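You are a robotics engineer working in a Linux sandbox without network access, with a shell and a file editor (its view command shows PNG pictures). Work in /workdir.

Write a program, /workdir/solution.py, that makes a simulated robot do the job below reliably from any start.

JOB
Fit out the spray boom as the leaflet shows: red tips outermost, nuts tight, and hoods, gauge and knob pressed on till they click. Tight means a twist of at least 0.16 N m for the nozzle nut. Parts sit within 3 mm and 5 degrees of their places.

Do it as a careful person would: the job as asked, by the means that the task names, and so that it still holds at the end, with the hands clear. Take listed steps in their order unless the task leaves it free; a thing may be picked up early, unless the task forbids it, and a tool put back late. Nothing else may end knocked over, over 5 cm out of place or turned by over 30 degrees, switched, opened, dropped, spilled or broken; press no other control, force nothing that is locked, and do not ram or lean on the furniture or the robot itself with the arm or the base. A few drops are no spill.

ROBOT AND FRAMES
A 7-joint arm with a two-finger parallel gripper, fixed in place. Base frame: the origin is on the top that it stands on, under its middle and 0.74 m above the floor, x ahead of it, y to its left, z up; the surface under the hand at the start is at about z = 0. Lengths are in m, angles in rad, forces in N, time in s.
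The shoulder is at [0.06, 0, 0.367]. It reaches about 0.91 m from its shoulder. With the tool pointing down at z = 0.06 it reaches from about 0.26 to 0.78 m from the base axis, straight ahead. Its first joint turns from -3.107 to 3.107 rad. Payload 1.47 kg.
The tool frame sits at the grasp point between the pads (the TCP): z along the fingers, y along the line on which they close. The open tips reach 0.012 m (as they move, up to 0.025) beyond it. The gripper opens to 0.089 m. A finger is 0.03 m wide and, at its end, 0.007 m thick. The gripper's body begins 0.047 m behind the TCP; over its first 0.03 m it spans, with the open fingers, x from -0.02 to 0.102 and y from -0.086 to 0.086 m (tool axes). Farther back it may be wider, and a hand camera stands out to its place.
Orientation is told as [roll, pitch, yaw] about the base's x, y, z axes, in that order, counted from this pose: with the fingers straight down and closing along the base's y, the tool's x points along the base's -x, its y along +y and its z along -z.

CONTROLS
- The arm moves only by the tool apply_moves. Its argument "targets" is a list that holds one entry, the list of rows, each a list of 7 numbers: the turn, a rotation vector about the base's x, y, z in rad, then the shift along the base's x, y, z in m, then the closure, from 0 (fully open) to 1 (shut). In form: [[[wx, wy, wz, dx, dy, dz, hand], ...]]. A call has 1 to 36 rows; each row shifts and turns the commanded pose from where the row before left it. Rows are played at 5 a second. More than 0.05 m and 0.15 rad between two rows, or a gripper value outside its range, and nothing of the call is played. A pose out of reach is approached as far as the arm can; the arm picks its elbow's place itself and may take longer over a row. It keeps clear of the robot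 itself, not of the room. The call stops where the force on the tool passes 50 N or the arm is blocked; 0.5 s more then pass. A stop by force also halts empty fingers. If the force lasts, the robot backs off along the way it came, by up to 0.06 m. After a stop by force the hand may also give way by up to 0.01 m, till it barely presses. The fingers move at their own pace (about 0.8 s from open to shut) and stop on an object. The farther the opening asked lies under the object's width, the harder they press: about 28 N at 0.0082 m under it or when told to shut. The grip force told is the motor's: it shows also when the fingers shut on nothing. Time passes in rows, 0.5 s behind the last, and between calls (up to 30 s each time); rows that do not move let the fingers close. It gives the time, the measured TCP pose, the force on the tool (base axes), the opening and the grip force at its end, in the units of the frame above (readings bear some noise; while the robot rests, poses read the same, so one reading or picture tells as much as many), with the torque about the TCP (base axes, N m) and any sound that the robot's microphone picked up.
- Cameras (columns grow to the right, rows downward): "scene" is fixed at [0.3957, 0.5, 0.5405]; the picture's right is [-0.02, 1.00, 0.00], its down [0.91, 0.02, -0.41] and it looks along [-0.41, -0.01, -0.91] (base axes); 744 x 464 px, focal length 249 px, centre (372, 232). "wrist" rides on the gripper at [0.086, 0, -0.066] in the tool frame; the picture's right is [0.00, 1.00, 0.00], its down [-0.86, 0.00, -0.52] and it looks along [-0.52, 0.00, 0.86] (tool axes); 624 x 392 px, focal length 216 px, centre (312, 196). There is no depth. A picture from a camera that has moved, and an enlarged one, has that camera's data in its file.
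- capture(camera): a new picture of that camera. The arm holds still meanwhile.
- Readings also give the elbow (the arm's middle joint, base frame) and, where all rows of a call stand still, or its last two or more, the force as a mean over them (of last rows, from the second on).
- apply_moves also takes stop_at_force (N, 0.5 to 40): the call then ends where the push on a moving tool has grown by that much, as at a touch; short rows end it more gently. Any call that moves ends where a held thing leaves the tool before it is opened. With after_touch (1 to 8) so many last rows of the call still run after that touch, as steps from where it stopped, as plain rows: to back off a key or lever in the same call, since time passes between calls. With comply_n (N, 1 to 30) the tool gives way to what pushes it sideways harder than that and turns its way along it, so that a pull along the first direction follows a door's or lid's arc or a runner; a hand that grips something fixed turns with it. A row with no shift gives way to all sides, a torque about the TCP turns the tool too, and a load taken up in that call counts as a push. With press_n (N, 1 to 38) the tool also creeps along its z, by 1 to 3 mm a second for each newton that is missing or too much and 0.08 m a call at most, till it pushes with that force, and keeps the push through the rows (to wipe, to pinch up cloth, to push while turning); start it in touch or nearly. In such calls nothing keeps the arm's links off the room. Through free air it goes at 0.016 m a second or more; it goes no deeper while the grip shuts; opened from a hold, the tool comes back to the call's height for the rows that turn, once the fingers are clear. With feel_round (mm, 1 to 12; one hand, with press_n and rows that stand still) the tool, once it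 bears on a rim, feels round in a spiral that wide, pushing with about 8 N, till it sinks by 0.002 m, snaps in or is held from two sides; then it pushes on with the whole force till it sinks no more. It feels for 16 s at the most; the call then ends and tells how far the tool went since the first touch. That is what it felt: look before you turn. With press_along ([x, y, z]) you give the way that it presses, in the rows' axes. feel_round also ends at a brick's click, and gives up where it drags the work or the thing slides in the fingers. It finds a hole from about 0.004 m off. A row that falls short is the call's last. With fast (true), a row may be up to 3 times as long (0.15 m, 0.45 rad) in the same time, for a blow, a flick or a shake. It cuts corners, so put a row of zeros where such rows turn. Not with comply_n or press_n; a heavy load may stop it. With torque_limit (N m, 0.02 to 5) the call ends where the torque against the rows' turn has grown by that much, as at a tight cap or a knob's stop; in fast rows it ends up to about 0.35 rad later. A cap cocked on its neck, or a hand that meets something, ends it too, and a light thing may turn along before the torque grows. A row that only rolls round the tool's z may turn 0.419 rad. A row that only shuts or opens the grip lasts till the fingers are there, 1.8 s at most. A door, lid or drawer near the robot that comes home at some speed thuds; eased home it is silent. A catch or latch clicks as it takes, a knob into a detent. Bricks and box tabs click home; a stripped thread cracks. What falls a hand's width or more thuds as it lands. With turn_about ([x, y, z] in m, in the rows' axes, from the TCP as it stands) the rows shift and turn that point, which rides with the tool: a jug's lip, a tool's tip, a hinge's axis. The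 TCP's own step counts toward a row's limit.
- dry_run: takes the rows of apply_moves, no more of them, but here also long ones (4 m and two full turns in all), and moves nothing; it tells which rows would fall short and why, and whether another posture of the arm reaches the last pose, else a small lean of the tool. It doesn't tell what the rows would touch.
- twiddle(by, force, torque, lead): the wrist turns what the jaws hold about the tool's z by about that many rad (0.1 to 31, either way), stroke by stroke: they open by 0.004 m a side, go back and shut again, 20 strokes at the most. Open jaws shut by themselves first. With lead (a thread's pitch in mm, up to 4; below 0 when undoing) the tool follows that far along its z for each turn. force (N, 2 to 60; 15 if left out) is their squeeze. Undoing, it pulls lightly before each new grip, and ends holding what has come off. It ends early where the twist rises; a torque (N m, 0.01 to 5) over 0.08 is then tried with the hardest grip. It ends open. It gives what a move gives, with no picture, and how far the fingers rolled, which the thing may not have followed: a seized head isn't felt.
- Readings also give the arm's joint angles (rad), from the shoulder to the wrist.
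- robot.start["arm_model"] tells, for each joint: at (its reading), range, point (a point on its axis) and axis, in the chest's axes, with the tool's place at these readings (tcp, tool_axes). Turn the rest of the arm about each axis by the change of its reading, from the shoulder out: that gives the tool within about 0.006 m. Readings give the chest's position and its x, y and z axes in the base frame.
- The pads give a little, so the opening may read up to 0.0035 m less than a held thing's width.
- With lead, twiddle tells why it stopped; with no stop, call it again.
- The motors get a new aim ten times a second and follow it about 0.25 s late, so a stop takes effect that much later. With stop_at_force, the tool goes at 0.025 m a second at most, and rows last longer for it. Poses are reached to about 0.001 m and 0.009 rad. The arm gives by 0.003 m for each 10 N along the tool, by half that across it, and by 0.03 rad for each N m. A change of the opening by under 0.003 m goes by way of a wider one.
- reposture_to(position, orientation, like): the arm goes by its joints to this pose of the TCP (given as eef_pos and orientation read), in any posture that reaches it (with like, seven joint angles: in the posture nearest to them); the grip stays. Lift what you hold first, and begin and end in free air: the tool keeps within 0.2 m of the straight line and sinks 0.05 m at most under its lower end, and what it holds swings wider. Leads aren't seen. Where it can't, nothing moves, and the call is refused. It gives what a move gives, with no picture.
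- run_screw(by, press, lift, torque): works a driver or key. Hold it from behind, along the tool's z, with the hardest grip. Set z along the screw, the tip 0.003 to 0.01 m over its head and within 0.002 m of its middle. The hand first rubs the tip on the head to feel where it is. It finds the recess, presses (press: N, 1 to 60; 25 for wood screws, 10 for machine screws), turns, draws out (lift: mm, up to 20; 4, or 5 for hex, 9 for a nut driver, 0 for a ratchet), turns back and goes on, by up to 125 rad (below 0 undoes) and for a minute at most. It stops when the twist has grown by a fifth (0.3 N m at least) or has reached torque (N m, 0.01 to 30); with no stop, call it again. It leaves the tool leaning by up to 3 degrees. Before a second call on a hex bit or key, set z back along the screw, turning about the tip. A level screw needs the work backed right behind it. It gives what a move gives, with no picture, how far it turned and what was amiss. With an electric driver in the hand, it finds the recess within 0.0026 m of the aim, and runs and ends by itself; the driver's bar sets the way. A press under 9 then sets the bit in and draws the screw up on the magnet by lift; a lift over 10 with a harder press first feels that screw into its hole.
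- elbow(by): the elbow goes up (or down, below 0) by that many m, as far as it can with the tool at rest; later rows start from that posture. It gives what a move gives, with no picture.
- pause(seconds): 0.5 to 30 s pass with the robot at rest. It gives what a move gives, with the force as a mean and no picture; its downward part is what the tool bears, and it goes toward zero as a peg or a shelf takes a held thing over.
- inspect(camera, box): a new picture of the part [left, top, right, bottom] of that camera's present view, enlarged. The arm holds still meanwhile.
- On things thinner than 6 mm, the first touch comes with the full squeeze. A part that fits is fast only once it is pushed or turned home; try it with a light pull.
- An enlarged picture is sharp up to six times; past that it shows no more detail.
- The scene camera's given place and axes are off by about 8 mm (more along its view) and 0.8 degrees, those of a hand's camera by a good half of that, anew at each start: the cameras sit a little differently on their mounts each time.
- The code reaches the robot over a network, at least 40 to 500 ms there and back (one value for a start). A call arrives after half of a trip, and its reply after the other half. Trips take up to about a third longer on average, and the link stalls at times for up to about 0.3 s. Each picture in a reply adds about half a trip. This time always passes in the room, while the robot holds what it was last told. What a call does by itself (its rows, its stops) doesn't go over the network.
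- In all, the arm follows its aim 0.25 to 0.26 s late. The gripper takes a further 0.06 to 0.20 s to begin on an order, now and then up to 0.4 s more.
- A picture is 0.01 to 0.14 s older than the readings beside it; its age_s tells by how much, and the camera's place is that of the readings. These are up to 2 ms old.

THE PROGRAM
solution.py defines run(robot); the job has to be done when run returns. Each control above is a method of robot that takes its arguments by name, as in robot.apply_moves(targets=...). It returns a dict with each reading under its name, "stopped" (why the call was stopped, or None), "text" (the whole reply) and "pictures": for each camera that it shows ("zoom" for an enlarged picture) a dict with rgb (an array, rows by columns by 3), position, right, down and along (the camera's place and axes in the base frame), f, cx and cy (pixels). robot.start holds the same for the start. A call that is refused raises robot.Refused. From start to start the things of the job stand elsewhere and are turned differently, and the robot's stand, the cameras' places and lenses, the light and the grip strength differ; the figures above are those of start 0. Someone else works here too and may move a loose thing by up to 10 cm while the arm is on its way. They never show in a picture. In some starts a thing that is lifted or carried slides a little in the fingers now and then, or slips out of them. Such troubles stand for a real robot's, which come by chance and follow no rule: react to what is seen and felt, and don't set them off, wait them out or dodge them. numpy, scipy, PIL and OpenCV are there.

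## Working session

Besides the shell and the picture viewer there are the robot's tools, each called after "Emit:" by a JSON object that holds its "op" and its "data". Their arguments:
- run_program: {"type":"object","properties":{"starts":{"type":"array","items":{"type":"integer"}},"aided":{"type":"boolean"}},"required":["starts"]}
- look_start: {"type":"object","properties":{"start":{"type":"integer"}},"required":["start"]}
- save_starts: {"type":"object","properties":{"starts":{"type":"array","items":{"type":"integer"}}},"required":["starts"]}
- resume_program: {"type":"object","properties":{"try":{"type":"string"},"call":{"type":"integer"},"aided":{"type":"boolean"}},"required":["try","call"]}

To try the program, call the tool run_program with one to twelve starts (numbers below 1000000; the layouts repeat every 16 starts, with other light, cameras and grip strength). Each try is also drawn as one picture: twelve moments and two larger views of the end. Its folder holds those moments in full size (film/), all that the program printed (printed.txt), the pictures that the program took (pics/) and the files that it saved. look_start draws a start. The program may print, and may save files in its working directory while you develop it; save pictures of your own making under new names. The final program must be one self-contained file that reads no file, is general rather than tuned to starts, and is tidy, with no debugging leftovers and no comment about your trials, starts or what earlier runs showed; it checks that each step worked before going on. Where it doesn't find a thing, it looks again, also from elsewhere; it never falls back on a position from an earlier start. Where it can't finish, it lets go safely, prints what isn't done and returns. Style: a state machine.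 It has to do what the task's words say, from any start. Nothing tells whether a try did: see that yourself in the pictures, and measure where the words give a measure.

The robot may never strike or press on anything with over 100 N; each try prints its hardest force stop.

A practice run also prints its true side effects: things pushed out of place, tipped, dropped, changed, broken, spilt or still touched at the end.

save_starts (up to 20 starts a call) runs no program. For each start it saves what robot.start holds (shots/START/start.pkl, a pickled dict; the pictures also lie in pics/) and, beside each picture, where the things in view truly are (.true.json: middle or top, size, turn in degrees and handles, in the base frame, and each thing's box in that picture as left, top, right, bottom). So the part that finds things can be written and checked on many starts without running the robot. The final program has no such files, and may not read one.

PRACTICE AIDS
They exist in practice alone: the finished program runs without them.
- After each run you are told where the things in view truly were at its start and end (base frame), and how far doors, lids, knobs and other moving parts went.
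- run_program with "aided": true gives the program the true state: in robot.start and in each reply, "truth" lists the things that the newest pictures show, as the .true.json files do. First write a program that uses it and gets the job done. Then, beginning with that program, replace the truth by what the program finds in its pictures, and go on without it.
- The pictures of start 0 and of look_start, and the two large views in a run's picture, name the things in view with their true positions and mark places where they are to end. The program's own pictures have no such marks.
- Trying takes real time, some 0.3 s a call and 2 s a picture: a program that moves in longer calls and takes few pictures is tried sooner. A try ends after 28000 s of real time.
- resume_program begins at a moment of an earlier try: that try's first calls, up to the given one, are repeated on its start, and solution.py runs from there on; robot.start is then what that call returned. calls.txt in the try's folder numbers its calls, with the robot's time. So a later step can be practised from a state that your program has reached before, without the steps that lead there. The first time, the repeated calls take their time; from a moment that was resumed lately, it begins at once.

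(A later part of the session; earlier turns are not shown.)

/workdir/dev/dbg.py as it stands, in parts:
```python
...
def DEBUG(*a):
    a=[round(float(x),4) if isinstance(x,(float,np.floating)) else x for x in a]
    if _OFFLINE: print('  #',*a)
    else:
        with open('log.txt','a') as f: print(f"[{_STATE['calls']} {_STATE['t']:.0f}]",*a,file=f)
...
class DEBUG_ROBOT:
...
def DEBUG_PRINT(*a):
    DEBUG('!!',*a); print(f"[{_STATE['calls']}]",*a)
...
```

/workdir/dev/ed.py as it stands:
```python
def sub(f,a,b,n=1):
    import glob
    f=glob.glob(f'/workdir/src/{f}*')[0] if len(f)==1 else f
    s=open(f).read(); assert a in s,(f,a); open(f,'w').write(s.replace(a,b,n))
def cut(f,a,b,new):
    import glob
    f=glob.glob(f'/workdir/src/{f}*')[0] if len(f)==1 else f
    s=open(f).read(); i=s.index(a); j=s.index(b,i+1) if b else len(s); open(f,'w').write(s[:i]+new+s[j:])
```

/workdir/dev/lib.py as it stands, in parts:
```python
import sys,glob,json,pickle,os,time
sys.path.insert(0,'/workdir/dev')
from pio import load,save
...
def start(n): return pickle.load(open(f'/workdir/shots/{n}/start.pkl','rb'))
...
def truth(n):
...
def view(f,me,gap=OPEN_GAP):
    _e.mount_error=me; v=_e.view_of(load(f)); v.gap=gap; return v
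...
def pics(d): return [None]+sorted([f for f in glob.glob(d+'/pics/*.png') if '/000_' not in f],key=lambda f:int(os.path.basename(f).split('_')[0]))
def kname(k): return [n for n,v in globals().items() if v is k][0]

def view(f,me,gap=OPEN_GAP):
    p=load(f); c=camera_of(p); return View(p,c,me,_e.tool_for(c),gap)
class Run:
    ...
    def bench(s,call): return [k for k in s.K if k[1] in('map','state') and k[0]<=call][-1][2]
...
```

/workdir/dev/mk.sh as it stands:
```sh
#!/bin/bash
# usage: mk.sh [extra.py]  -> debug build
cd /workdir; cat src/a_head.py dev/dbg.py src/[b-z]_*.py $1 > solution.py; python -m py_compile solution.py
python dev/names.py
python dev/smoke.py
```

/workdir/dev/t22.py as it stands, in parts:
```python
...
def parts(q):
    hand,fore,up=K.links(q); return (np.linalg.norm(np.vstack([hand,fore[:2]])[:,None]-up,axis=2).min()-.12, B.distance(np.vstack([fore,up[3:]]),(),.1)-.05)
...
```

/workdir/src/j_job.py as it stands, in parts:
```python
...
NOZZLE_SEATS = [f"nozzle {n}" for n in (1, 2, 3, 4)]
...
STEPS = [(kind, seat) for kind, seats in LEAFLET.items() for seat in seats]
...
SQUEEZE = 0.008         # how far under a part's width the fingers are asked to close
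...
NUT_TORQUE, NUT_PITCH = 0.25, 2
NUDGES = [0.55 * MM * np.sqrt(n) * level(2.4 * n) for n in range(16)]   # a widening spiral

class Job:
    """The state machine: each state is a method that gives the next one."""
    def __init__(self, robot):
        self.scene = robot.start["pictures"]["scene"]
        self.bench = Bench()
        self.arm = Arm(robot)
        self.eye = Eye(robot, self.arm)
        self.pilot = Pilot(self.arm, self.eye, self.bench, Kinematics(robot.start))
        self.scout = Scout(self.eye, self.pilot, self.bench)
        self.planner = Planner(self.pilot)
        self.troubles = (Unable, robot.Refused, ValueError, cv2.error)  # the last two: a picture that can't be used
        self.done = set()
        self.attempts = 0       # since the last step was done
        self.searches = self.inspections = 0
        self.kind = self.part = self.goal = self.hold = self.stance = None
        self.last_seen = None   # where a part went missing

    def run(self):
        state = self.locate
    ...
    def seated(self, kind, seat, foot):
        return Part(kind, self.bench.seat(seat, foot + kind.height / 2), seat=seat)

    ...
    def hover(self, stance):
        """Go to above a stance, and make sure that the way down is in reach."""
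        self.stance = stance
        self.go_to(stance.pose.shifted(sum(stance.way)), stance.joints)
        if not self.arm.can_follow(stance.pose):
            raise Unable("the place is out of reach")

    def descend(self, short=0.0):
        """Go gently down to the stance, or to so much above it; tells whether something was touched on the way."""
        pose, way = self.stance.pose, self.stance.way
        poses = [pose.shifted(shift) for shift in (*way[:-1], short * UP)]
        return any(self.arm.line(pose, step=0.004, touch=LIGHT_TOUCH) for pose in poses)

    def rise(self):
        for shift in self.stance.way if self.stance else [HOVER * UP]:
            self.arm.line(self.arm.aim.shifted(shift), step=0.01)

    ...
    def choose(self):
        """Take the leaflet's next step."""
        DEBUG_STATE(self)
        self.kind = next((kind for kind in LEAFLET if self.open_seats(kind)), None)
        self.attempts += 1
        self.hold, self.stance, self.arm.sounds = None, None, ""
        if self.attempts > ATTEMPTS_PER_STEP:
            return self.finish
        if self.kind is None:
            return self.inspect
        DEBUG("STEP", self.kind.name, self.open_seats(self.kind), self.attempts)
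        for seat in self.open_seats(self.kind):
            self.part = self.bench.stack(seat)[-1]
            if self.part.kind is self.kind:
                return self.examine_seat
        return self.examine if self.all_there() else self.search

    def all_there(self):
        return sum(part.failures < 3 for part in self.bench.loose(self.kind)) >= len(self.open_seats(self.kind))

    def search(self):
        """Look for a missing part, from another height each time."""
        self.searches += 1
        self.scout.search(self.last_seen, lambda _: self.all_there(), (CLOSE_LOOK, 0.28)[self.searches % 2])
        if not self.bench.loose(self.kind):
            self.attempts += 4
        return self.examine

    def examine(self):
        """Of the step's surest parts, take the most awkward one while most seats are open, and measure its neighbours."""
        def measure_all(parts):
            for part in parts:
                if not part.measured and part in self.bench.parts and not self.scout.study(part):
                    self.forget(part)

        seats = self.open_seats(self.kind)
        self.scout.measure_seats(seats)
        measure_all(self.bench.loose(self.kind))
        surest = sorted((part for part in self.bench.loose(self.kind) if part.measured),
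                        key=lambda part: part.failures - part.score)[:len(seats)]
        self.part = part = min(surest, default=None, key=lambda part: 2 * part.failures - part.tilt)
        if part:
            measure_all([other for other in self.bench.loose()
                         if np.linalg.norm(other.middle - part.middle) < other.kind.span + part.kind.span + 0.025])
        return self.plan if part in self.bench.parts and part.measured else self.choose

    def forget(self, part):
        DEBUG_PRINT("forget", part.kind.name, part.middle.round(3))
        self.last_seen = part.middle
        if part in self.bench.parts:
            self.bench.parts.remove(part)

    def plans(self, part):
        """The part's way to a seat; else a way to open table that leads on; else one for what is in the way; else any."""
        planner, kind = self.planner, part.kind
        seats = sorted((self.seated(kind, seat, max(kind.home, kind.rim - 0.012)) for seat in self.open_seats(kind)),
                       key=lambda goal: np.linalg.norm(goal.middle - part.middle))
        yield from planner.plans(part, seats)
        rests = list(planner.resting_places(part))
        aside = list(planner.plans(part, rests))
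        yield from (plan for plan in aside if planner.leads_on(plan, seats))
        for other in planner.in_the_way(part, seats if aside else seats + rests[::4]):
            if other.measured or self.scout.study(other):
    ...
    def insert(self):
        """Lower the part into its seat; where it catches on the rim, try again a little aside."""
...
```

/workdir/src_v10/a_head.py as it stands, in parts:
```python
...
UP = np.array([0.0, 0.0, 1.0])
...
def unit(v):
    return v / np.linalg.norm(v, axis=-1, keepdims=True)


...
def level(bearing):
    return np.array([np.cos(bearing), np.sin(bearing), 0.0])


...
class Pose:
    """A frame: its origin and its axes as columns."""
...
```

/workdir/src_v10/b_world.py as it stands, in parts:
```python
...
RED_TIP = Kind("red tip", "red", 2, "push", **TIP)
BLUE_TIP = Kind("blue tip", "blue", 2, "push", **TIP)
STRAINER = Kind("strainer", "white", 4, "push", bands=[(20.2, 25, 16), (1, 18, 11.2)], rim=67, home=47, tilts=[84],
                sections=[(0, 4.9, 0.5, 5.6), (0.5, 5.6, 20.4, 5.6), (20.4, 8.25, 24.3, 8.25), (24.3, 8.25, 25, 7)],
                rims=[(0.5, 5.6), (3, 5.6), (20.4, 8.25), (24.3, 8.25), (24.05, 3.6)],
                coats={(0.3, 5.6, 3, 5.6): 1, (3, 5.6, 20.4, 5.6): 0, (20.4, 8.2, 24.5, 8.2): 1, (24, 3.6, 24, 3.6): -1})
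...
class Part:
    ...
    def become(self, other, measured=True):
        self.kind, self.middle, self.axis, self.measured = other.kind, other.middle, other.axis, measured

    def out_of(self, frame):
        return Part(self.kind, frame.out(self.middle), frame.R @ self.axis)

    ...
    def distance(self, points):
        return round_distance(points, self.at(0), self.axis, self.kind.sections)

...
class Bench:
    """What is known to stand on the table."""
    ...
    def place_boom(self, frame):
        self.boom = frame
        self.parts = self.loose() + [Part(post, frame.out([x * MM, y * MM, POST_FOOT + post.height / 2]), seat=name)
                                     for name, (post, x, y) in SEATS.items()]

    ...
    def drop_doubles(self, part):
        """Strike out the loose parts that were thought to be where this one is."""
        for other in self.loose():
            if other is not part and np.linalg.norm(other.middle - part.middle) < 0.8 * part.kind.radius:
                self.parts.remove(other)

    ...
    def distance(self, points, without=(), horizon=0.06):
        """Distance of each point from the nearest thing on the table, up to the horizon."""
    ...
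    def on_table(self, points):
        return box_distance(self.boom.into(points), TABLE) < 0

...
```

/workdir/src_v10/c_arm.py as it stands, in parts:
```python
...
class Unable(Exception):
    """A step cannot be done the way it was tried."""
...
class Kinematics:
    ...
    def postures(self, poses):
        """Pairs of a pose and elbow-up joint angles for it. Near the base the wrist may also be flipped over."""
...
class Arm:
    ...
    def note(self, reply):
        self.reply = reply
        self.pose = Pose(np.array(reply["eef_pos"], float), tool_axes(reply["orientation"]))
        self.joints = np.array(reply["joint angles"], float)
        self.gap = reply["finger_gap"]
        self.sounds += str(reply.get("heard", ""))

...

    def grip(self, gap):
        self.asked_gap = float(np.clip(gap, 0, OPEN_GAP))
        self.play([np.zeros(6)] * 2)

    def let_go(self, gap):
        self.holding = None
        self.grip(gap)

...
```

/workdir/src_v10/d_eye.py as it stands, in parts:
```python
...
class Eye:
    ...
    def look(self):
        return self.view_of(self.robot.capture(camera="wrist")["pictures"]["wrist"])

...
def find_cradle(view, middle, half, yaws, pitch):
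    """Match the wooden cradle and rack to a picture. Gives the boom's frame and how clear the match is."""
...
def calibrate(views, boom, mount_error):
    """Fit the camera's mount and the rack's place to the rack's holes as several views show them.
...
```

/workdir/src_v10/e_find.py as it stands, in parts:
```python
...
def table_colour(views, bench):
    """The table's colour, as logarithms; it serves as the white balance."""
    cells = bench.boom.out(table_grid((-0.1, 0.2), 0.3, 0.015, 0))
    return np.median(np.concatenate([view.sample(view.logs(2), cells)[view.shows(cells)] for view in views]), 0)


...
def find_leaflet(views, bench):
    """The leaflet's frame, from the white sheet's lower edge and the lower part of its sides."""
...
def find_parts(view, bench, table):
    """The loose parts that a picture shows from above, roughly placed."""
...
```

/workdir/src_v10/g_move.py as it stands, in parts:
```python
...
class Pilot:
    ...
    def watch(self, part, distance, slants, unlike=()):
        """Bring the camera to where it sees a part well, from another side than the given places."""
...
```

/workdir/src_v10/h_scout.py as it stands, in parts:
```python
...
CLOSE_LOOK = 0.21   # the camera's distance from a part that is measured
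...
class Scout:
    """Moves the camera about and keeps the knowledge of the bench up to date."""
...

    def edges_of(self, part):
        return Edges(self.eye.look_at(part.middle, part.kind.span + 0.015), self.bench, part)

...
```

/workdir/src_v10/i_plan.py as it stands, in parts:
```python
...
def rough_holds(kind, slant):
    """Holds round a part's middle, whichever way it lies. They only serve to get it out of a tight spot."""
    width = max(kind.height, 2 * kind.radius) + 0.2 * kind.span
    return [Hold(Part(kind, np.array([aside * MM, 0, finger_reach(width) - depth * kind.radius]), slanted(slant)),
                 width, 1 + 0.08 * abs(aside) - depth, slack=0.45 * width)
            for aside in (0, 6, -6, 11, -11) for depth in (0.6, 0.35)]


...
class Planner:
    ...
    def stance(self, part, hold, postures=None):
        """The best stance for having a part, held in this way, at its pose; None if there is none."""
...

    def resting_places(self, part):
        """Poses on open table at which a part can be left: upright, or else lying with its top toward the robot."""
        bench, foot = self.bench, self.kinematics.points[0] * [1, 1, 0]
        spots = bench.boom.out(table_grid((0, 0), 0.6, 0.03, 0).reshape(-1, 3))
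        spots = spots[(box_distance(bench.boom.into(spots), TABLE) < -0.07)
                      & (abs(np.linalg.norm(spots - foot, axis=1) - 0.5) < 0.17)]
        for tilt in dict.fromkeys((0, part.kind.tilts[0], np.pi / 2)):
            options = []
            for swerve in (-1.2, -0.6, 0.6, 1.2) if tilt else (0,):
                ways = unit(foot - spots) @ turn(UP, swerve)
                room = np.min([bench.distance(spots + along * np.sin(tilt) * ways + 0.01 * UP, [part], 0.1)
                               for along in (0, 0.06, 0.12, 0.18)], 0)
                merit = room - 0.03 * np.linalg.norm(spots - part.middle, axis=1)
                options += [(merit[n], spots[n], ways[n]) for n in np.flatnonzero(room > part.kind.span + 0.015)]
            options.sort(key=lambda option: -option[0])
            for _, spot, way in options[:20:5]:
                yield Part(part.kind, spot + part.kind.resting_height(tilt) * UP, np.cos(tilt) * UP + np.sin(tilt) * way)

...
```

```bash
cd /workdir; export OMP_NUM_THREADS=1 OPENBLAS_NUM_THREADS=1; cat > /tmp/e.py <<'E'
import sys; sys.path.insert(0,'/workdir/dev')
from ed import *
sub('c','''        self.gap = reply["finger_gap"]
''','''        self.gap, self.time = reply["finger_gap"], reply["t"]
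''')
sub('c','''    def grip(self, gap):
''','''    def wait_until(self, time):
        while time - self.time > 0.5:
            self.note(self.robot.pause(seconds=min(30, time - self.time)))

    def grip(self, gap):
''')
sub('h','''    def edges_of(self, part):
''','''    def track(self, part):
        """Watch a part's place for a while. If one like it moves along there, that is the part; gives its velocity."""
        def alike(view):
            return [seen for seen in find_parts(view, self.bench, self.table) if seen.kind is part.kind]

        arm = self.pilot.arm
        if self.pilot.watch(part, CLOSE_LOOK, (0, 0.3, 0.55)) and (before := alike(self.eye.look())):
            began = arm.time
            arm.wait_until(began + 3)
            for seen in alike(self.eye.look()):
                shift = min((seen.middle - other.middle for other in before), key=np.linalg.norm)
                DEBUG("track", seen.kind.name, seen.middle, shift * 1000, arm.time - began)
                if 0.002 < np.linalg.norm(shift) < 0.03:
                    part.become(seen, measured=False)
                    self.bench.drop_doubles(part)
                    return shift / (arm.time - began)
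        return None

    def edges_of(self, part):
''')
sub('i','''    def resting_places(self, part):
''','''    def stance_astride(self, part, way):
        """An upright stance in which a part that moves along this way passes between the fingers."""
        hold = rough_holds(part.kind, 0)[0]
        return self.stance(part, hold, [option for option in self.postures(part, hold.part)
                                        if abs(option[0][:, 1] @ unit(way)) < 0.2])

    def resting_places(self, part):
''')
sub('j','''NUDGES = ''','''HEAD_START = 14         # the seconds that the hand needs to get ahead of a moving part
NUDGES = ''')
sub('j','''        self.last_seen = None   # where a part went missing
''','''        self.last_seen = None   # where a part went missing
        self.velocity = None    # of a part that is not at rest
''')
sub('j','return self.examine if self.all_there() else self.search','return self.observe if self.all_there() else self.search')
sub('j','''            self.attempts += 4
        return self.examine
''','''            self.attempts += 4
        return self.observe

    def observe(self):
        """After trouble, see whether the step's parts are at rest: one that has toppled may creep over the table."""
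        for part in reversed(self.bench.loose(self.kind)):
            if self.attempts > 1 and not part.measured:
                self.part, self.velocity = part, self.scout.track(part)
                if self.velocity is not None:
                    return self.head_off
        return self.examine

    def head_off(self):
        """Wait on a creeping part's path with a finger on each side, unless it runs into something first."""
        arm, part, due = self.arm, self.part, self.arm.time
        DEBUG_PRINT("creeps", part.kind.name, part.middle.round(3), (self.velocity * 1000).round(1))
        for lead in range(2, 2 * HEAD_START, 2):
            part.middle, due = part.middle + 2 * self.velocity, due + 2
            if self.bench.distance(part.middle[None], self.bench.loose(self.kind))[0] < part.kind.radius:
                break
            if lead >= HEAD_START and (stance := self.planner.stance_astride(part, self.velocity)):
                arm.grip(stance.opening)
                self.hover(stance)
                self.descend()
                DEBUG("astride", lead, due - arm.time)
                break
        arm.wait_until(due - 1)
        return self.steady if self.stance else self.choose

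    def steady(self):
        """Hold the part still for a moment."""
        self.arm.grip(self.kind.bands[:, 2].min() - SQUEEZE / 2)
        DEBUG_PRINT("steadied", self.arm.gap)
        self.arm.let_go(self.stance.opening)
        self.rise()
        return self.choose
''')
E
python /tmp/e.py
cat > dev/mkres2.py <<'E'
from lib import *
import lib,base64
lib.DEBUG=lambda *a:None
d='runs/052_start3065'
P=pics(d)[1:]
n=[i for i,f in enumerate(P) if 'zoom' in f][0]
V=[view(f,np.zeros(6)) for f in P[:n]]
frame,c=find_cradle(V[0],(0.395,0.071),0.07,np.radians(-45+np.arange(-6,7)),0.003)
me,frame,ag=calibrate(V[:5],frame,np.zeros(6)); me,frame,ag=calibrate(V,frame,me)
B=Bench(); B.place_boom(frame); T=table_colour(V[:5],B); B.leaflet=find_leaflet(V[5:7],B)
loose=[(kname(p.kind),p.middle.tolist()) for p in truth(3065) if p.kind not in (STRAINER,RED_TIP)]
s=start(3065)
for p in s['pictures'].values(): p['rgb']=None
open('/tmp/x.py','w').write(f'''

def run(robot):
    import base64,pickle
    s=pickle.loads(base64.b64decode({base64.b64encode(pickle.dumps(s))!r}))
    R=DEBUG_ROBOT(robot); now=R.start; R.start=s
    j=Job(R); j.arm.note(now); j.arm.aim=j.arm.pose; j.arm.asked_gap=j.arm.gap
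    B=j.bench; B.place_boom(Pose.on_table(*{frame.p[:2].tolist()},{frame.yaw})); B.leaflet=Pose.on_table(*{B.leaflet.p[:2].tolist()},{B.leaflet.yaw})
    j.eye.mount_error=np.array({me.tolist()}); j.scout.table=np.array({T.tolist()})
    B.parts+=[Part(globals()[k],np.array(m)) for k,m in {loose}]
    for k,seat in [(STRAINER,x) for x in NOZZLE_SEATS]+[(RED_TIP,"nozzle 1")]:
        B.parts.append(j.seated(k,seat,k.home)); j.done.add((k,seat))
    for p in B.parts: p.measured=bool(p.seat)
    B.parts.append(j.seated(RED_TIP,"nozzle 4",RED_TIP.home))
    j.last_seen=j.arm.pose.p
    ch=Job.choose
    def choose(self): return self.finish if len(self.done)>5 else ch(self)
    Job.choose=choose; Job.locate=choose
    j.run()
''')
os.system('/workdir/dev/mk.sh /tmp/x.py')
E
python dev/mkres2.py
```

```text
Traceback (most recent call last):
  File "/workdir/dev/smoke.py", line 8, in <module>
    try: runpy.run_path('/workdir/solution.py')['run'](R())
         ~~~~~~~~~~~~~~~~~~~~~~~~~~~~~~~~~~~~~~~~~~~~~^^^^^
  File "/workdir/solution.py", line 2136, in run
    j.run()
    ~~~~~^^
  File "/workdir/solution.py", line 1716, in run
    state = state()
  File "/workdir/solution.py", line 2006, in examine_seat
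    if not self.scout.study_on_seat(self.part):
           ~~~~~~~~~~~~~~~~~~~~~~~~^^^^^^^^^^^
  File "/workdir/solution.py", line 1411, in study_on_seat
    fit, score = self.likeliest(self.from_two_sides(part), self.seat_searches(part))
                                ~~~~~~~~~~~~~~~~~~~^^^^^^
  File "/workdir/solution.py", line 1345, in from_two_sides
    if self.pilot.watch(part, CLOSE_LOOK, slants, [e.view.camera.p for e in edges]):
       ~~~~~~~~~~~~~~~~^^^^^^^^^^^^^^^^^^^^^^^^^^^^^^^^^^^^^^^^^^^^^^^^^^^^^^^^^^^^
  File "/workdir/solution.py", line 1220, in watch
    return any(self.point_camera(place, part.middle) for _, place in sorted(options, key=lambda option: option[0]))
  File "/workdir/solution.py", line 1220, in <genexpr>
    return any(self.point_camera(place, part.middle) for _, place in sorted(options, key=lambda option: option[0]))
               ~~~~~~~~~~~~~~~~~^^^^^^^^^^^^^^^^^^^^
  File "/workdir/solution.py", line 1204, in point_camera
    self.travel(route)
    ~~~~~~~~~~~^^^^^^^
  File "/workdir/solution.py", line 1182, in travel
    self.swing(*stop, self.arm.joints)
    ~~~~~~~~~~^^^^^^^^^^^^^^^^^^^^^^^^
  File "/workdir/solution.py", line 1126, in swing
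    self.swing(*halfway, start)
    ~~~~~~~~~~^^^^^^^^^^^^^^^^^
  File "/workdir/solution.py", line 1121, in swing
    if turns[:6].max() < 1.2 and np.linalg.norm(bulge * [1, 1, 3]) < 0.09 and self.arm.swing(goal, joints):
                                                                              ~~~~~~~~~~~~~~^^^^^^^^^^^^^^
  File "/workdir/solution.py", line 615, in swing
    self.note(self.robot.reposture_to(position=goal.p.tolist(), orientation=orientation_of(goal.R),
              ~~~~~~~~~~~~~~~~~~~~~~~^^^^^^^^^^^^^^^^^^^^^^^^^^^^^^^^^^^^^^^^^^^^^^^^^^^^^^^^^^^^^^
  File "/workdir/solution.py", line 140, in f
    r=getattr(s.r,n)(**k); _STATE['t']=r.get('t',_STATE['t'])
      ~~~~~~~^^^^^^^
AttributeError: 'R' object has no attribute 'reposture_to'
```

Emit:
{"op": "resume_program", "data": {"try": "052_start3065", "call": 320, "aided": true}}

```text
start 3065: the program ran to its end; ended at 623 s after 117 calls; force stops 0; side effects: none; picture: runs/054_start3065/film.png
truly, at the start (base frame, m): gauze strainer middle [0.42, 0.471, 0.013], turned 169.0 degrees; red spray tip middle [0.46, 0.199, 0.01], turned -53.0 degrees; gauze strainer middle [0.422, 0.359, 0.013], turned -154.0 degrees; blue spray tip middle [0.475, 0.396, 0.01], turned -6.0 degrees; gauze strainer middle [0.539, 0.414, 0.013], turned -80.0 degrees; blue spray tip middle [0.195, -0.248, 0.01], turned -178.0 degrees; gauze strainer middle [0.366, 0.292, 0.013], turned -104.0 degrees; nozzle nut middle [0.548, 0.297, 0.011], turned 47.0 degrees; drift hood middle [0.774, 0.312, 0.025], turned 13.0 degrees; nozzle nut middle [0.379, 0.149, 0.011], turned 13.0 degrees; drift hood middle [0.737, 0.208, 0.025], turned -150.0 degrees; nozzle nut middle [0.095, -0.307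, 0.011], turned 31.0 degrees; drift hood middle [0.4, -0.299, 0.025], turned -103.0 degrees; nozzle nut middle [0.274, -0.289, 0.011], turned 98.0 degrees; drift hood middle [0.059, -0.236, 0.025], turned -51.0 degrees; pressure gauge middle [0.242, 0.196, 0.018], turned -97.0 degrees
truly, at the end (base frame, m): gauze strainer middle [0.347, 0.021, 0.06], turned 111.0 degrees; red spray tip middle [0.544, 0.219, 0.077], turned -78.0 degrees; gauze strainer middle [0.544, 0.219, 0.06], turned 172.0 degrees; blue spray tip middle [0.475, 0.396, 0.01], turned -6.0 degrees; gauze strainer middle [0.446, 0.12, 0.06], turned -94.0 degrees; blue spray tip middle [0.195, -0.248, 0.01], turned -178.0 degrees; red spray tip middle [0.247, -0.078, 0.077], turned -48.0 degrees; nozzle nut middle [0.548, 0.297, 0.011], turned 47.0 degrees; drift hood middle [0.774, 0.312, 0.025], turned 13.0 degrees; nozzle nut middle [0.379, 0.149, 0.011], turned 13.0 degrees; drift hood middle [0.737, 0.208, 0.025], turned -150.0 degrees; nozzle nut middle [0.095, -0.307, 0.011], turned 31.0 degrees; drift hood middle [0.4, -0.299, 0.025], turned -103.0 degrees; nozzle nut middle [0.274, -0.289, 0.011], turned 98.0 degrees; drift hood middle [0.059, -0.236, 0.025], turned -51.0 degrees; pressure gauge middle [0.242, 0.196, 0.018], turned -97.0 degrees
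[7] forget red tip [0.545 0.22  0.077]
[7] not seated red tip
[23] relocate red tip 104 0
[102] nudges red tip 12
Not done: blue tip on nozzle 2, blue tip on nozzle 3, nut on nozzle 1, nut on nozzle 2, nut on nozzle 3, nut on nozzle 4, hood on nozzle 1, hood on nozzle 2, hood on nozzle 3, hood on nozzle 4, gauge on tee, knob on tap
```

```bash
cd /workdir; export OMP_NUM_THREADS=1 OPENBLAS_NUM_THREADS=1; cat > dev/x_creep.py <<'E'


class CreepJob(Job):
    """practice harness: topples tips, to exercise the catching of creeping parts"""
    cycles=0
    def carry(self):
        if not self.cycles: self.rng=np.random.default_rng(int(self.scene['rgb'].sum()))
        self.cycles+=1; arm=self.arm
        if self.cycles>7: return self.finish
        held=self.hold.part.out_of(arm.pose); self.hold.askew=0
        spots=[r.middle for r in self.planner.resting_places(held)]
        for n in range(30):
            t=self.rng.uniform(.33,.55)
            goal=Part(held.kind,np.r_[spots[self.rng.integers(len(spots))][:2],0.0105+self.rng.uniform(.002,.012)],np.cos(t)*UP+np.sin(t)*level(self.rng.uniform(0,6.3)))
            if s:=self.planner.stance(goal,self.hold):
                self.hover(s); self.descend(); break
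        DEBUG('TESTDROP',self.kind.name,arm.pose.p,n)
        arm.let_go(arm.gap+.025); self.attempts=1; self.goal=goal
        raise Unable('test drop')
    def choose(self):
        if not self.done:
            self.done|={s for s in STEPS if s!=(BLUE_TIP,"nozzle 2") and s!=(BLUE_TIP,"nozzle 3")}
        return Job.choose(self)
    def inspect(self): return self.finish

def run(robot):
    global print
    import builtins; _print=builtins.print
    print=lambda *a,**k: _print(*a,**k) if 'test drop' not in str(a) and 'forget' not in str(a) or k else None
    Scout.measure_seats=lambda *a:None
    CreepJob(DEBUG_ROBOT(robot)).run()
E
dev/mk.sh dev/x_creep.py
```

```text
smoke ok
```

Emit:
{"op": "run_program", "data": {"starts": [4000,4001,4002,4007], "aided": true}}

```text
start 4000: the program ran to its end; ended at 636 s after 412 calls; force stops 0; side effects: none; picture: runs/055_start4000/film.png
truly, at the start (base frame, m): gauze strainer middle [0.435, 0.566, 0.013], turned -162.0 degrees; red spray tip middle [0.09, 0.33, 0.01], turned 85.0 degrees; gauze strainer middle [0.188, 0.745, 0.013], turned 49.0 degrees; blue spray tip middle [0.278, 0.463, 0.01], turned 63.0 degrees; gauze strainer middle [0.277, 0.352, 0.013], turned -41.0 degrees; blue spray tip middle [0.332, 0.006, 0.01], turned 34.0 degrees; gauze strainer middle [0.156, 0.345, 0.013], turned -23.0 degrees; red spray tip middle [0.275, 0.221, 0.01], turned 106.0 degrees; nozzle nut middle [0.407, 0.682, 0.011], turned -34.0 degrees; drift hood middle [0.337, 0.58, 0.025], turned 124.0 degrees; nozzle nut middle [0.154, 0.701, 0.011], turned -168.0 degrees; drift hood middle [0.113, 0.426, 0.025], turned 133.0 degrees; nozzle nut middle [0.266, -0.221, 0.011], turned 39.0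 degrees; drift hood middle [0.378, -0.055, 0.025], turned -90.0 degrees; nozzle nut middle [0.224, -0.165, 0.011], turned -176.0 degrees; drift hood middle [0.289, -0.083, 0.025], turned -106.0 degrees
truly, at the end (base frame, m): gauze strainer middle [0.435, 0.566, 0.013], turned -162.0 degrees; red spray tip middle [0.09, 0.33, 0.01], turned 85.0 degrees; gauze strainer middle [0.188, 0.745, 0.013], turned 49.0 degrees; blue spray tip middle [-0.017, 0.549, 0.009], turned -91.0 degrees; gauze strainer middle [0.277, 0.352, 0.013], turned -41.0 degrees; blue spray tip middle [0.531, -0.278, 0.008], turned -152.0 degrees; gauze strainer middle [0.156, 0.345, 0.013], turned -23.0 degrees; red spray tip middle [0.275, 0.221, 0.01], turned 106.0 degrees; nozzle nut middle [0.407, 0.682, 0.011], turned -34.0 degrees; drift hood middle [0.337, 0.58, 0.025], turned 124.0 degrees; nozzle nut middle [0.154, 0.701, 0.011], turned -168.0 degrees; drift hood middle [0.113, 0.426, 0.025], turned 133.0 degrees; nozzle nut middle [0.266, -0.221, 0.011], turned 39.0 degrees; drift hood middle [0.377, -0.052, 0.025], turned -90.0 degrees; nozzle nut middle [0.224, -0.165, 0.011], turned -176.0 degrees; drift hood middle [0.289, -0.083, 0.025], turned -106.0 degrees
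pick: the arm did not get there (stopped in row 1: the arm was blocked (hand on something outside); the commanded pose is now the measured one)
carry: the part has slipped out of the fingers
[325] creeps blue tip [0.033 0.587 0.01 ] [3.1 0.3 0. ]
[332] steadied 0.0159
[374] creeps blue tip [0.016 0.562 0.01 ] [-3.  -1.2  0. ]
[381] steadied 0.0164
Not done: blue tip on nozzle 2, blue tip on nozzle 3

start 4001: the program ran to its end; ended at 531 s after 382 calls; force stops 0; side effects: none; picture: runs/055_start4001/film.png
truly, at the start (base frame, m): gauze strainer middle [0.672, 0.08, 0.013], turned 143.0 degrees; red spray tip middle [0.308, -0.02, 0.01], turned 10.0 degrees; gauze strainer middle [0.622, 0.185, 0.013], turned -83.0 degrees; blue spray tip middle [0.289, 0.183, 0.01], turned -74.0 degrees; gauze strainer middle [0.508, 0.177, 0.013], turned -84.0 degrees; blue spray tip middle [0.336, 0.008, 0.01], turned -106.0 degrees; gauze strainer middle [0.365, 0.065, 0.013], turned 165.0 degrees; red spray tip middle [0.294, 0.023, 0.01], turned -72.0 degrees; nozzle nut middle [0.688, 0.308, 0.011], turned -96.0 degrees; drift hood middle [0.522, 0.299, 0.025], turned 173.0 degrees; nozzle nut middle [0.312, 0.274, 0.011], turned -91.0 degrees; drift hood middle [0.742, 0.137, 0.025], turned 56.0 degrees; nozzle nut middle [0.041, -0.335, 0.011], turned 40.0 degrees; drift hood middle [0.057, -0.233, 0.025], turned -110.0 degrees; nozzle nut middle [0.211, -0.315, 0.011], turned 63.0 degrees; drift hood middle [-0.065, -0.349, 0.025], turned -14.0 degrees
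truly, at the end (base frame, m): gauze strainer middle [0.672, 0.08, 0.013], turned 143.0 degrees; red spray tip middle [0.308, -0.02, 0.01], turned 10.0 degrees; gauze strainer middle [0.622, 0.185, 0.013], turned -83.0 degrees; blue spray tip middle [0.289, 0.183, 0.01], turned -74.0 degrees; gauze strainer middle [0.508, 0.177, 0.013], turned -84.0 degrees; blue spray tip middle [0.434, 0.524, 0.007], turned 77.0 degrees; gauze strainer middle [0.365, 0.065, 0.013], turned 165.0 degrees; red spray tip middle [0.294, 0.023, 0.01], turned -72.0 degrees; nozzle nut middle [0.688, 0.308, 0.011], turned -96.0 degrees; drift hood middle [0.522, 0.299, 0.025], turned 173.0 degrees; nozzle nut middle [0.312, 0.274, 0.011], turned -91.0 degrees; drift hood middle [0.742, 0.137, 0.025], turned 56.0 degrees; nozzle nut middle [0.041, -0.335, 0.011], turned 40.0 degrees; drift hood middle [0.057, -0.233, 0.025], turned -110.0 degrees; nozzle nut middle [0.211, -0.315, 0.011], turned 63.0 degrees; drift hood middle [-0.065, -0.349, 0.025], turned -14.0 degrees
[309] creeps blue tip [0.45  0.551 0.01 ] [-2.2  2.3  0. ]
[316] steadied 0.0167
Not done: blue tip on nozzle 2, blue tip on nozzle 3

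start 4002: the program ran to its end; ended at 474 s after 370 calls; force stops 0; side effects: none; picture: runs/055_start4002/film.png
truly, at the start (base frame, m): gauze strainer middle [0.509, 0.346, 0.013], turned -9.0 degrees; red spray tip middle [0.134, -0.194, 0.01], turned -73.0 degrees; gauze strainer middle [0.32, 0.289, 0.013], turned -104.0 degrees; blue spray tip middle [0.487, 0.165, 0.01], turned 151.0 degrees; gauze strainer middle [0.716, 0.205, 0.013], turned -119.0 degrees; blue spray tip middle [0.259, 0.164, 0.01], turned 62.0 degrees; gauze strainer middle [0.432, 0.107, 0.013], turned 134.0 degrees; red spray tip middle [0.385, -0.318, 0.01], turned -153.0 degrees; nozzle nut middle [0.659, 0.274, 0.011], turned -86.0 degrees; drift hood middle [0.81, 0.217, 0.025], turned 72.0 degrees; nozzle nut middle [0.461, 0.397, 0.011], turned -103.0 degrees; drift hood middle [0.55, 0.444, 0.025], turned -169.0 degrees; nozzle nut middle [0.147, -0.28, 0.011], turned 25.0 degrees; drift hood middle [0.206, -0.219, 0.025], turned 106.0 degrees; nozzle nut middle [0.179, 0.067, 0.011], turned 170.0 degrees; drift hood middle [0.076, -0.312, 0.025], turned -75.0 degrees
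truly, at the end (base frame, m): gauze strainer middle [0.509, 0.346, 0.013], turned -9.0 degrees; red spray tip middle [0.134, -0.194, 0.01], turned -73.0 degrees; gauze strainer middle [0.32, 0.289, 0.013], turned -104.0 degrees; blue spray tip middle [0.375, 0.488, 0.007], turned -12.0 degrees; gauze strainer middle [0.716, 0.205, 0.013], turned -119.0 degrees; blue spray tip middle [0.259, 0.164, 0.01], turned 62.0 degrees; gauze strainer middle [0.432, 0.107, 0.013], turned 134.0 degrees; red spray tip middle [0.385, -0.318, 0.01], turned -153.0 degrees; nozzle nut middle [0.659, 0.274, 0.011], turned -86.0 degrees; drift hood middle [0.81, 0.217, 0.025], turned 72.0 degrees; nozzle nut middle [0.461, 0.397, 0.011], turned -103.0 degrees; drift hood middle [0.55, 0.444, 0.025], turned -169.0 degrees; nozzle nut middle [0.147, -0.28, 0.011], turned 25.0 degrees; drift hood middle [0.206, -0.219, 0.025], turned 106.0 degrees; nozzle nut middle [0.179, 0.067, 0.011], turned 170.0 degrees; drift hood middle [0.076, -0.312, 0.025], turned -75.0 degrees
[130] creeps blue tip [0.378 0.426 0.01 ] [ 3.2 -0.8  0. ]
[137] steadied 0.0164
Not done: blue tip on nozzle 2, blue tip on nozzle 3

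start 4007: the program ran to its end; ended at 580 s after 437 calls; force stops 0; side effects: boom tip on the floor; picture: runs/055_start4007/film.png
truly, at the start (base frame, m): gauze strainer middle [0.694, -0.317, 0.013], turned -177.0 degrees; red spray tip middle [0.107, -0.365, 0.01], turned 79.0 degrees; gauze strainer middle [0.475, -0.224, 0.013], turned 179.0 degrees; blue spray tip middle [0.525, -0.061, 0.01], turned -149.0 degrees; gauze strainer middle [0.651, -0.246, 0.013], turned 2.0 degrees; blue spray tip middle [0.166, -0.233, 0.01], turned 178.0 degrees; gauze strainer middle [0.589, -0.037, 0.013], turned 121.0 degrees; red spray tip middle [0.273, -0.229, 0.01], turned -60.0 degrees; nozzle nut middle [0.78, -0.129, 0.011], turned 21.0 degrees; drift hood middle [0.653, -0.174, 0.025], turned 148.0 degrees; nozzle nut middle [0.331, -0.216, 0.011], turned -161.0 degrees; drift hood middle [0.682, -0.396, 0.025], turned -47.0 degrees; nozzle nut middle [0.091, -0.263, 0.011], turned -139.0 degrees; drift hood middle [0.018, -0.412, 0.025], turned -33.0 degrees; nozzle nut middle [-0.058, -0.182, 0.011], turned 12.0 degrees; drift hood middle [0.009, -0.32, 0.025], turned -108.0 degrees
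truly, at the end (base frame, m): gauze strainer middle [0.694, -0.317, 0.013], turned -177.0 degrees; red spray tip middle [0.107, -0.365, 0.01], turned 79.0 degrees; gauze strainer middle [0.475, -0.224, 0.013], turned 179.0 degrees; gauze strainer middle [0.651, -0.246, 0.013], turned 2.0 degrees; blue spray tip middle [0.166, -0.233, 0.01], turned 178.0 degrees; gauze strainer middle [0.589, -0.037, 0.013], turned 121.0 degrees; red spray tip middle [0.273, -0.229, 0.01], turned -60.0 degrees; nozzle nut middle [0.78, -0.129, 0.011], turned 21.0 degrees; drift hood middle [0.653, -0.174, 0.025], turned 148.0 degrees; nozzle nut middle [0.331, -0.216, 0.011], turned -161.0 degrees; drift hood middle [0.682, -0.396, 0.025], turned -47.0 degrees; nozzle nut middle [0.091, -0.263, 0.011], turned -139.0 degrees; drift hood middle [0.018, -0.412, 0.025], turned -33.0 degrees; nozzle nut middle [-0.058, -0.182, 0.011], turned 12.0 degrees; drift hood middle [0.009, -0.32, 0.025], turned -108.0 degrees; pressure gauge middle [0.397, -0.082, 0.018], turned -25.0 degrees
[169] creeps blue tip [0.697 0.063 0.01 ] [ 3.  -1.1  0. ]
[176] steadied 0.0164
carry: the part has slipped out of the fingers
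Not done: blue tip on nozzle 2, blue tip on nozzle 3
```

```bash
cd /workdir; for r in 4000 4001 4002 4007; do echo "## $r"; grep -E 'TESTDROP|PLAN|track|astride|creeps|steadied|TROUBLE|changed|forget|> |\] gap' runs/055_start$r/log.txt | sed -E 's/ +/ /g; s/blue tip//; s/ hc .*lean/ lean/; s/ play.*//; s/(gap [0-9.]+ [0-9.]+).*/\1/' | cut -c1-110; done | awk '/^##/{print;next}{printf "%s; ", $0} /TESTDROP/{print ""}'
```

```text
## 4000
[76 111] PLAN  -> nozzle 2 tilt 0->0 slant 0 foot [-11. 0. 8.8] lean 0; [85 128] gap 0.0113 0.012; [93 141] TESTDROP  [ 0.5395 -0.22 0.0349] 0; 
[94 142] TROUBLE Unable('test drop') [ 0.5395 -0.2201 0.0351] 0.0366; [105 157] track  [ 0.5388 -0.2167 0.01 ] [-0.0545 -0.0113 0. ] 4.4; [112 164] PLAN  -> nozzle 2 tilt 104->0 slant -42 foot [-2.8 0. 10.1] lean 62; [125 186] gap 0.0116 0.012; [132 200] TESTDROP  [ 0.5498 -0.3073 0.0342] 0; 
[133 202] TROUBLE Unable('test drop') [ 0.5498 -0.3072 0.0342] 0.0366; [144 217] track  [ 0.5309 -0.2775 0.01 ] [-0.0484 -0.0632 0. ] 4.3; [151 223] PLAN  -> nozzle 2 tilt 104->0 slant -42 foot [-2.8 0. 10.1] lean 62; [163 244] > apply_moves stopped in row 1: the arm was blocked (hand on something outside); the commanded pose ; [163 244] TROUBLE Unable('the arm did not get there (stopped in row 1: the arm was blocked (hand on something ; [173 259] track  [ 0.5312 -0.2775 0.01 ] [-0.1573 -0.1359 0. ] 4.5; [180 266] PLAN  -> nozzle 3 tilt 0->0 slant 0 foot [6. 0. 8.8] lean 0; [191 287] gap 0.0114 0.012; [194 295] > reposture_to the held thing left the tool; the commanded pose is now the measured one thud; [194 295] TROUBLE Unable('the part has slipped out of the fingers') [0.0075 0.4639 0.1023] 0.0036; [205 312] track  [0.0854 0.5159 0.01 ] [-0.0652 -0.0246 0. ] 4.5; [212 318] PLAN  -> nozzle 3 tilt 104->0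 slant 102 foot [-26. 0. -5.] lean 2; [226 339] gap 0.0116 0.012; [234 353] TESTDROP  [0.0168 0.5254 0.0426] 8; 
[235 355] TROUBLE Unable('test drop') [0.0168 0.5253 0.0427] 0.0367; [248 375] track  [-0.0146 0.5167 0.01 ] [-0.0429 -0.0506 0. ] 4.4; [255 382] PLAN  -> nozzle 3 tilt 104->0 slant 102 foot [-26. 0. -5.] lean 2; [264 398] gap 0.0117 0.012; [272 412] TESTDROP  [-0.0145 0.5479 0.0398] 0; 
[273 414] TROUBLE Unable('test drop') [-0.0145 0.5479 0.0399] 0.0368; [285 431] track  [-0.0333 0.5754 0.01 ] [-0.052 0.0526 0. ] 4.4; [293 440] PLAN  -> nozzle 3 tilt 104->0 slant 102 foot [-26. 0. -5.] lean 2; [303 457] gap 0.0122 0.012; [311 470] TESTDROP  [-0.0142 0.5832 0.0401] 13; 
[312 472] TROUBLE Unable('test drop') [-0.0141 0.583 0.04 ] 0.0367; [325 491] track  [0.0327 0.5872 0.01 ] [13.9612 1.559 0. ] 4.5; [325 491] !! creeps  [0.033 0.587 0.01 ] [3.1 0.3 0. ]; [330 501] astride 14 4.4; [332 506] !! steadied 0.0159; [339 518] track  [0.0786 0.592 0.01 ] [-0.0049 0.0333 0. ] 4.4; [346 525] PLAN  -> nozzle 3 tilt 42->0 slant 24 foot [-5. 0. 10.2] lean 18; [357 543] gap 0.0114 0.012; [363 555] TESTDROP  [0.0588 0.5796 0.0471] 0; 
[364 557] TROUBLE Unable('test drop') [0.0587 0.5795 0.0471] 0.037; [374 571] track  [0.0159 0.5624 0.01 ] [-13.5395 -5.3225 0. ] 4.5; [374 571] !! creeps  [0.016 0.562 0.01 ] [-3. -1.2 0. ]; [379 581] astride 14 4.5; [381 587] !! steadied 0.0164; [388 598] track  [-0.0269 0.5448 0.01 ] [-0.0212 0.2088 0. ] 4.4; [395 604] PLAN  -> nozzle 3 tilt 42->0 slant 24 foot [-5. 0. 10.2] lean 18; [407 624] gap 0.0117 0.012; ## 4001
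[90 119] PLAN  -> nozzle 3 tilt 0->0 slant 0 foot [11. 0. 8.8] lean 0; [98 134] gap 0.0116 0.012; [106 147] TESTDROP  [0.4552 0.37 0.0333] 0; 
[107 149] TROUBLE Unable('test drop') [0.4552 0.3701 0.0332] 0.0366; [118 163] track  [0.2905 0.1838 0.01 ] [0.0354 0.0684 0. ] 4.0; [118 163] track  [0.458 0.378 0.01 ] [0.0289 0.2235 0. ] 4.0; [125 168] PLAN  -> nozzle 3 tilt 104->0 slant 102 foot [-26. 0. -5.] lean 2; [133 184] gap 0.0119 0.012; [141 195] TESTDROP  [0.3703 0.3793 0.0356] 0; 
[142 197] TROUBLE Unable('test drop') [0.3702 0.3792 0.036 ] 0.0372; [156 215] track  [0.396 0.3642 0.01 ] [0.1365 0.0307 0. ] 4.0; [163 220] PLAN  -> nozzle 3 tilt 104->0 slant 102 foot [-26. 0. -5.] lean 2; [171 234] gap 0.0116 0.012; [179 245] TESTDROP  [0.4113 0.4638 0.0421] 0; 
[180 247] TROUBLE Unable('test drop') [0.4105 0.4638 0.0422] 0.037; [192 262] track  [0.4324 0.4443 0.01 ] [ 0.0834 -0.0366 0. ] 4.0; [199 268] PLAN  -> nozzle 3 tilt 104->0 slant 102 foot [-26. 0. -5.] lean 2; [208 284] gap 0.0117 0.012; [216 297] > apply_moves stopped in row 8: the arm was blocked; the commanded pose is now the measured one None; [216 297] TESTDROP  [0.4803 0.4474 0.0636] 7; 
[217 298] TROUBLE Unable('test drop') [0.4808 0.4477 0.0638] 0.0368; [230 314] track  [0.4894 0.4813 0.01 ] [-0.0673 0.0104 0. ] 4.0; [237 320] PLAN  -> nozzle 3 tilt 104->0 slant 102 foot [-26. 0. -5.] lean 2; [249 338] gap 0.0116 0.012; [256 350] TESTDROP  [0.5162 0.4797 0.037 ] 3; 
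[257 351] TROUBLE Unable('test drop') [0.5158 0.4799 0.037 ] 0.0368; [269 367] track  [0.546 0.4676 0.01 ] [-0.0065 -0.0571 0. ] 4.0; [276 372] PLAN  -> nozzle 3 tilt 104->0 slant 102 foot [-26. 0. -4.] lean 2; [287 388] gap 0.0117 0.012; [295 402] TESTDROP  [0.5391 0.4595 0.0448] 9; 
[296 403] TROUBLE Unable('test drop') [0.5384 0.4596 0.0443] 0.037; [309 421] track  [0.4499 0.5508 0.01 ] [-8.8516 9.1105 0. ] 4.0; [309 421] !! creeps  [0.45 0.551 0.01 ] [-2.2 2.3 0. ]; [314 430] astride 14 5.5; [316 436] !! steadied 0.0167; [323 446] track  [0.4185 0.583 0.01 ] [-0.0227 0.0292 0. ] 4.0; [330 451] PLAN  -> nozzle 3 tilt 42->0 slant -24 foot [ 5. 0. 10.2] lean 18; [340 466] gap 0.0115 0.012; [346 478] TESTDROP  [0.4422 0.5177 0.0399] 0; 
[347 480] TROUBLE Unable('test drop') [0.4423 0.5177 0.0399] 0.0368; [357 492] track  [0.4331 0.5242 0.01 ] [-0.0765 -0.0677 0. ] 4.0; [365 499] PLAN  -> nozzle 3 tilt 104->0 slant 102 foot [-26. 0. -5.] lean 2; [378 520] gap 0.0117 0.012; ## 4002
[61 82] PLAN  -> nozzle 3 tilt 0->0 slant 0 foot [6. 0. 8.8] lean 0; [70 94] gap 0.0121 0.012; [76 103] TESTDROP  [0.3376 0.4074 0.0347] 0; 
[77 105] TROUBLE Unable('test drop') [0.3376 0.4073 0.0348] 0.0368; [88 117] track  [0.3357 0.4052 0.01 ] [0.0399 0.0117 0. ] 3.9; [96 123] PLAN  -> nozzle 3 tilt 104->0 slant 102 foot [-26. 0. -5.] lean 2; [107 142] gap 0.0121 0.012; [115 152] TESTDROP  [0.3374 0.4256 0.044 ] 1; 
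[116 153] TROUBLE Unable('test drop') [0.337 0.4254 0.0438] 0.0366; [130 170] track  [0.3782 0.4263 0.01 ] [12.145 -3.0048 0. ] 3.8; [130 170] !! creeps  [0.378 0.426 0.01 ] [ 3.2 -0.8 0. ]; [135 178] astride 14 6.2; [137 186] !! steadied 0.0164; [144 195] track  [0.422 0.4162 0.01 ] [-0.0227 -0.2265 0. ] 3.8; [158 206] PLAN  -> nozzle 3 tilt 42->0 slant -24 foot [ 5. 0. 10.2] lean 18; [168 221] gap 0.0116 0.012; [174 230] TESTDROP  [0.4104 0.5248 0.0434] 0; 
[175 231] TROUBLE Unable('test drop') [0.4104 0.5248 0.0434] 0.0367; [185 244] track  [0.4125 0.5397 0.01 ] [0.0177 0.0013 0. ] 3.8; [192 249] PLAN  -> nozzle 3 tilt 104->0 slant 102 foot [-26. 0. -5.] lean 2; [202 261] gap 0.0114 0.012; [210 273] TESTDROP  [0.4367 0.5278 0.0413] 6; 
[211 275] TROUBLE Unable('test drop') [0.4367 0.5277 0.0415] 0.0368; [224 290] track  [0.4648 0.5192 0.01 ] [0.0366 0.0471 0. ] 3.8; [231 295] PLAN  -> nozzle 3 tilt 106->0 slant 102 foot [-26. 0. -4.] lean 4; [240 309] gap 0.0117 0.012; [250 324] TESTDROP  [0.2794 0.3795 0.0387] 0; 
[251 325] TROUBLE Unable('test drop') [0.2794 0.3795 0.0388] 0.0368; [267 344] track  [0.2591 0.4181 0.01 ] [0.0464 0.1483 0. ] 3.9; [274 349] PLAN  -> nozzle 3 tilt 104->0 slant 102 foot [-26. 0. -5.] lean 2; [285 363] gap 0.0122 0.012; [293 375] TESTDROP  [0.4151 0.4998 0.0395] 1; 
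[294 376] TROUBLE Unable('test drop') [0.4151 0.4998 0.0395] 0.0368; [307 392] track  [0.4471 0.5054 0.01 ] [0.0574 0.1228 0. ] 3.9; [314 397] PLAN  -> nozzle 3 tilt 104->0 slant 102 foot [-26. 0. -5.] lean 2; [324 413] gap 0.0114 0.012; [333 425] TESTDROP  [0.3301 0.4563 0.0427] 8; 
[334 427] TROUBLE Unable('test drop') [0.3302 0.4562 0.0427] 0.0366; [348 444] track  [0.3802 0.4823 0.01 ] [ 0.0107 -0.1335 0. ] 3.8; [356 450] PLAN  -> nozzle 3 tilt 104->0 slant 102 foot [-26. 0. -5.] lean 2; [366 464] gap 0.0121 0.012; ## 4007
[50 63] PLAN  -> nozzle 3 tilt 0->0 slant 0 foot [0. 0. 8.8] lean 0; [60 76] gap 0.0123 0.012; [67 86] TESTDROP  [0.4628 0.0847 0.0372] 0; 
[68 87] TROUBLE Unable('test drop') [0.4627 0.0847 0.0371] 0.0374; [79 101] track  [0.4559 0.0877 0.01 ] [-0.0713 -0.0979 0. ] 4.0; [86 107] PLAN  -> nozzle 3 tilt 104->0 slant 102 foot [-26. 0. -5.] lean 2; [95 121] gap 0.0114 0.012; [111 146] TESTDROP  [0.3988 0.0669 0.0355] 2; 
[112 147] TROUBLE Unable('test drop') [0.3988 0.0671 0.0356] 0.0368; [128 170] track  [0.426 0.0892 0.01 ] [-0.0048 0.1305 0. ] 4.0; [135 176] PLAN  -> nozzle 3 tilt 104->0 slant -42 foot [-2.8 0. 10.1] lean 62; [147 198] gap 0.0118 0.012; [156 213] TESTDROP  [0.6672 0.0734 0.0441] 0; 
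[157 214] TROUBLE Unable('test drop') [0.6672 0.0734 0.0441] 0.0371; [169 230] track  [0.6966 0.0625 0.01 ] [11.8374 -4.3673 0. ] 3.9; [169 230] !! creeps  [0.697 0.063 0.01 ] [ 3. -1.1 0. ]; [174 238] astride 14 6.3; [176 245] !! steadied 0.0164; [183 255] track  [0.7396 0.0471 0.01 ] [ 0.0931 -0.135 0. ] 3.9; [190 260] PLAN  -> nozzle 3 tilt 42->0 slant -24 foot [ 5. 0. 10.2] lean 18; [203 276] gap 0.0115 0.012; [209 287] TESTDROP  [0.6227 0.0796 0.0427] 0; 
[210 289] TROUBLE Unable('test drop') [0.6226 0.0796 0.0427] 0.0367; [220 302] track  [0.6332 0.074 0.01 ] [0.15 0.015 0. ] 3.9; [228 309] PLAN  -> nozzle 3 tilt 104->0 slant 102 foot [-26. 0. -5.] lean 2; [240 327] gap 0.0118 0.012; [248 340] TESTDROP  [0.5269 0.0646 0.0398] 4; 
[249 342] TROUBLE Unable('test drop') [0.5269 0.0645 0.0398] 0.0368; [261 358] track  [0.5341 0.0997 0.01 ] [-0.121 -0.0815 0. ] 3.9; [268 363] PLAN  -> nozzle 3 tilt 104->0 slant -42 foot [-2.8 0. 10.1] lean 62; [279 380] gap 0.0117 0.012; [288 392] TESTDROP  [0.5253 0.0641 0.0454] 0; 
[289 393] TROUBLE Unable('test drop') [0.5252 0.0642 0.0454] 0.0367; [300 406] track  [0.5334 0.0965 0.01 ] [-0.0597 -0.1359 0. ] 3.9; [307 412] PLAN  -> nozzle 3 tilt 104->0 slant -42 foot [-2.8 0. 10.1] lean 62; [318 429] gap 0.0117 0.012; [322 437] > reposture_to the held thing left the tool; the commanded pose is now the measured one thud; [322 437] TROUBLE Unable('the part has slipped out of the fingers') [0.531 0.1378 0.4606] 0.0035; [422 555] PLAN  -> nozzle 2 tilt 0->0 slant 0 foot [11. 0. 8.8] lean 0; [433 570] gap 0.0115 0.012; 
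```

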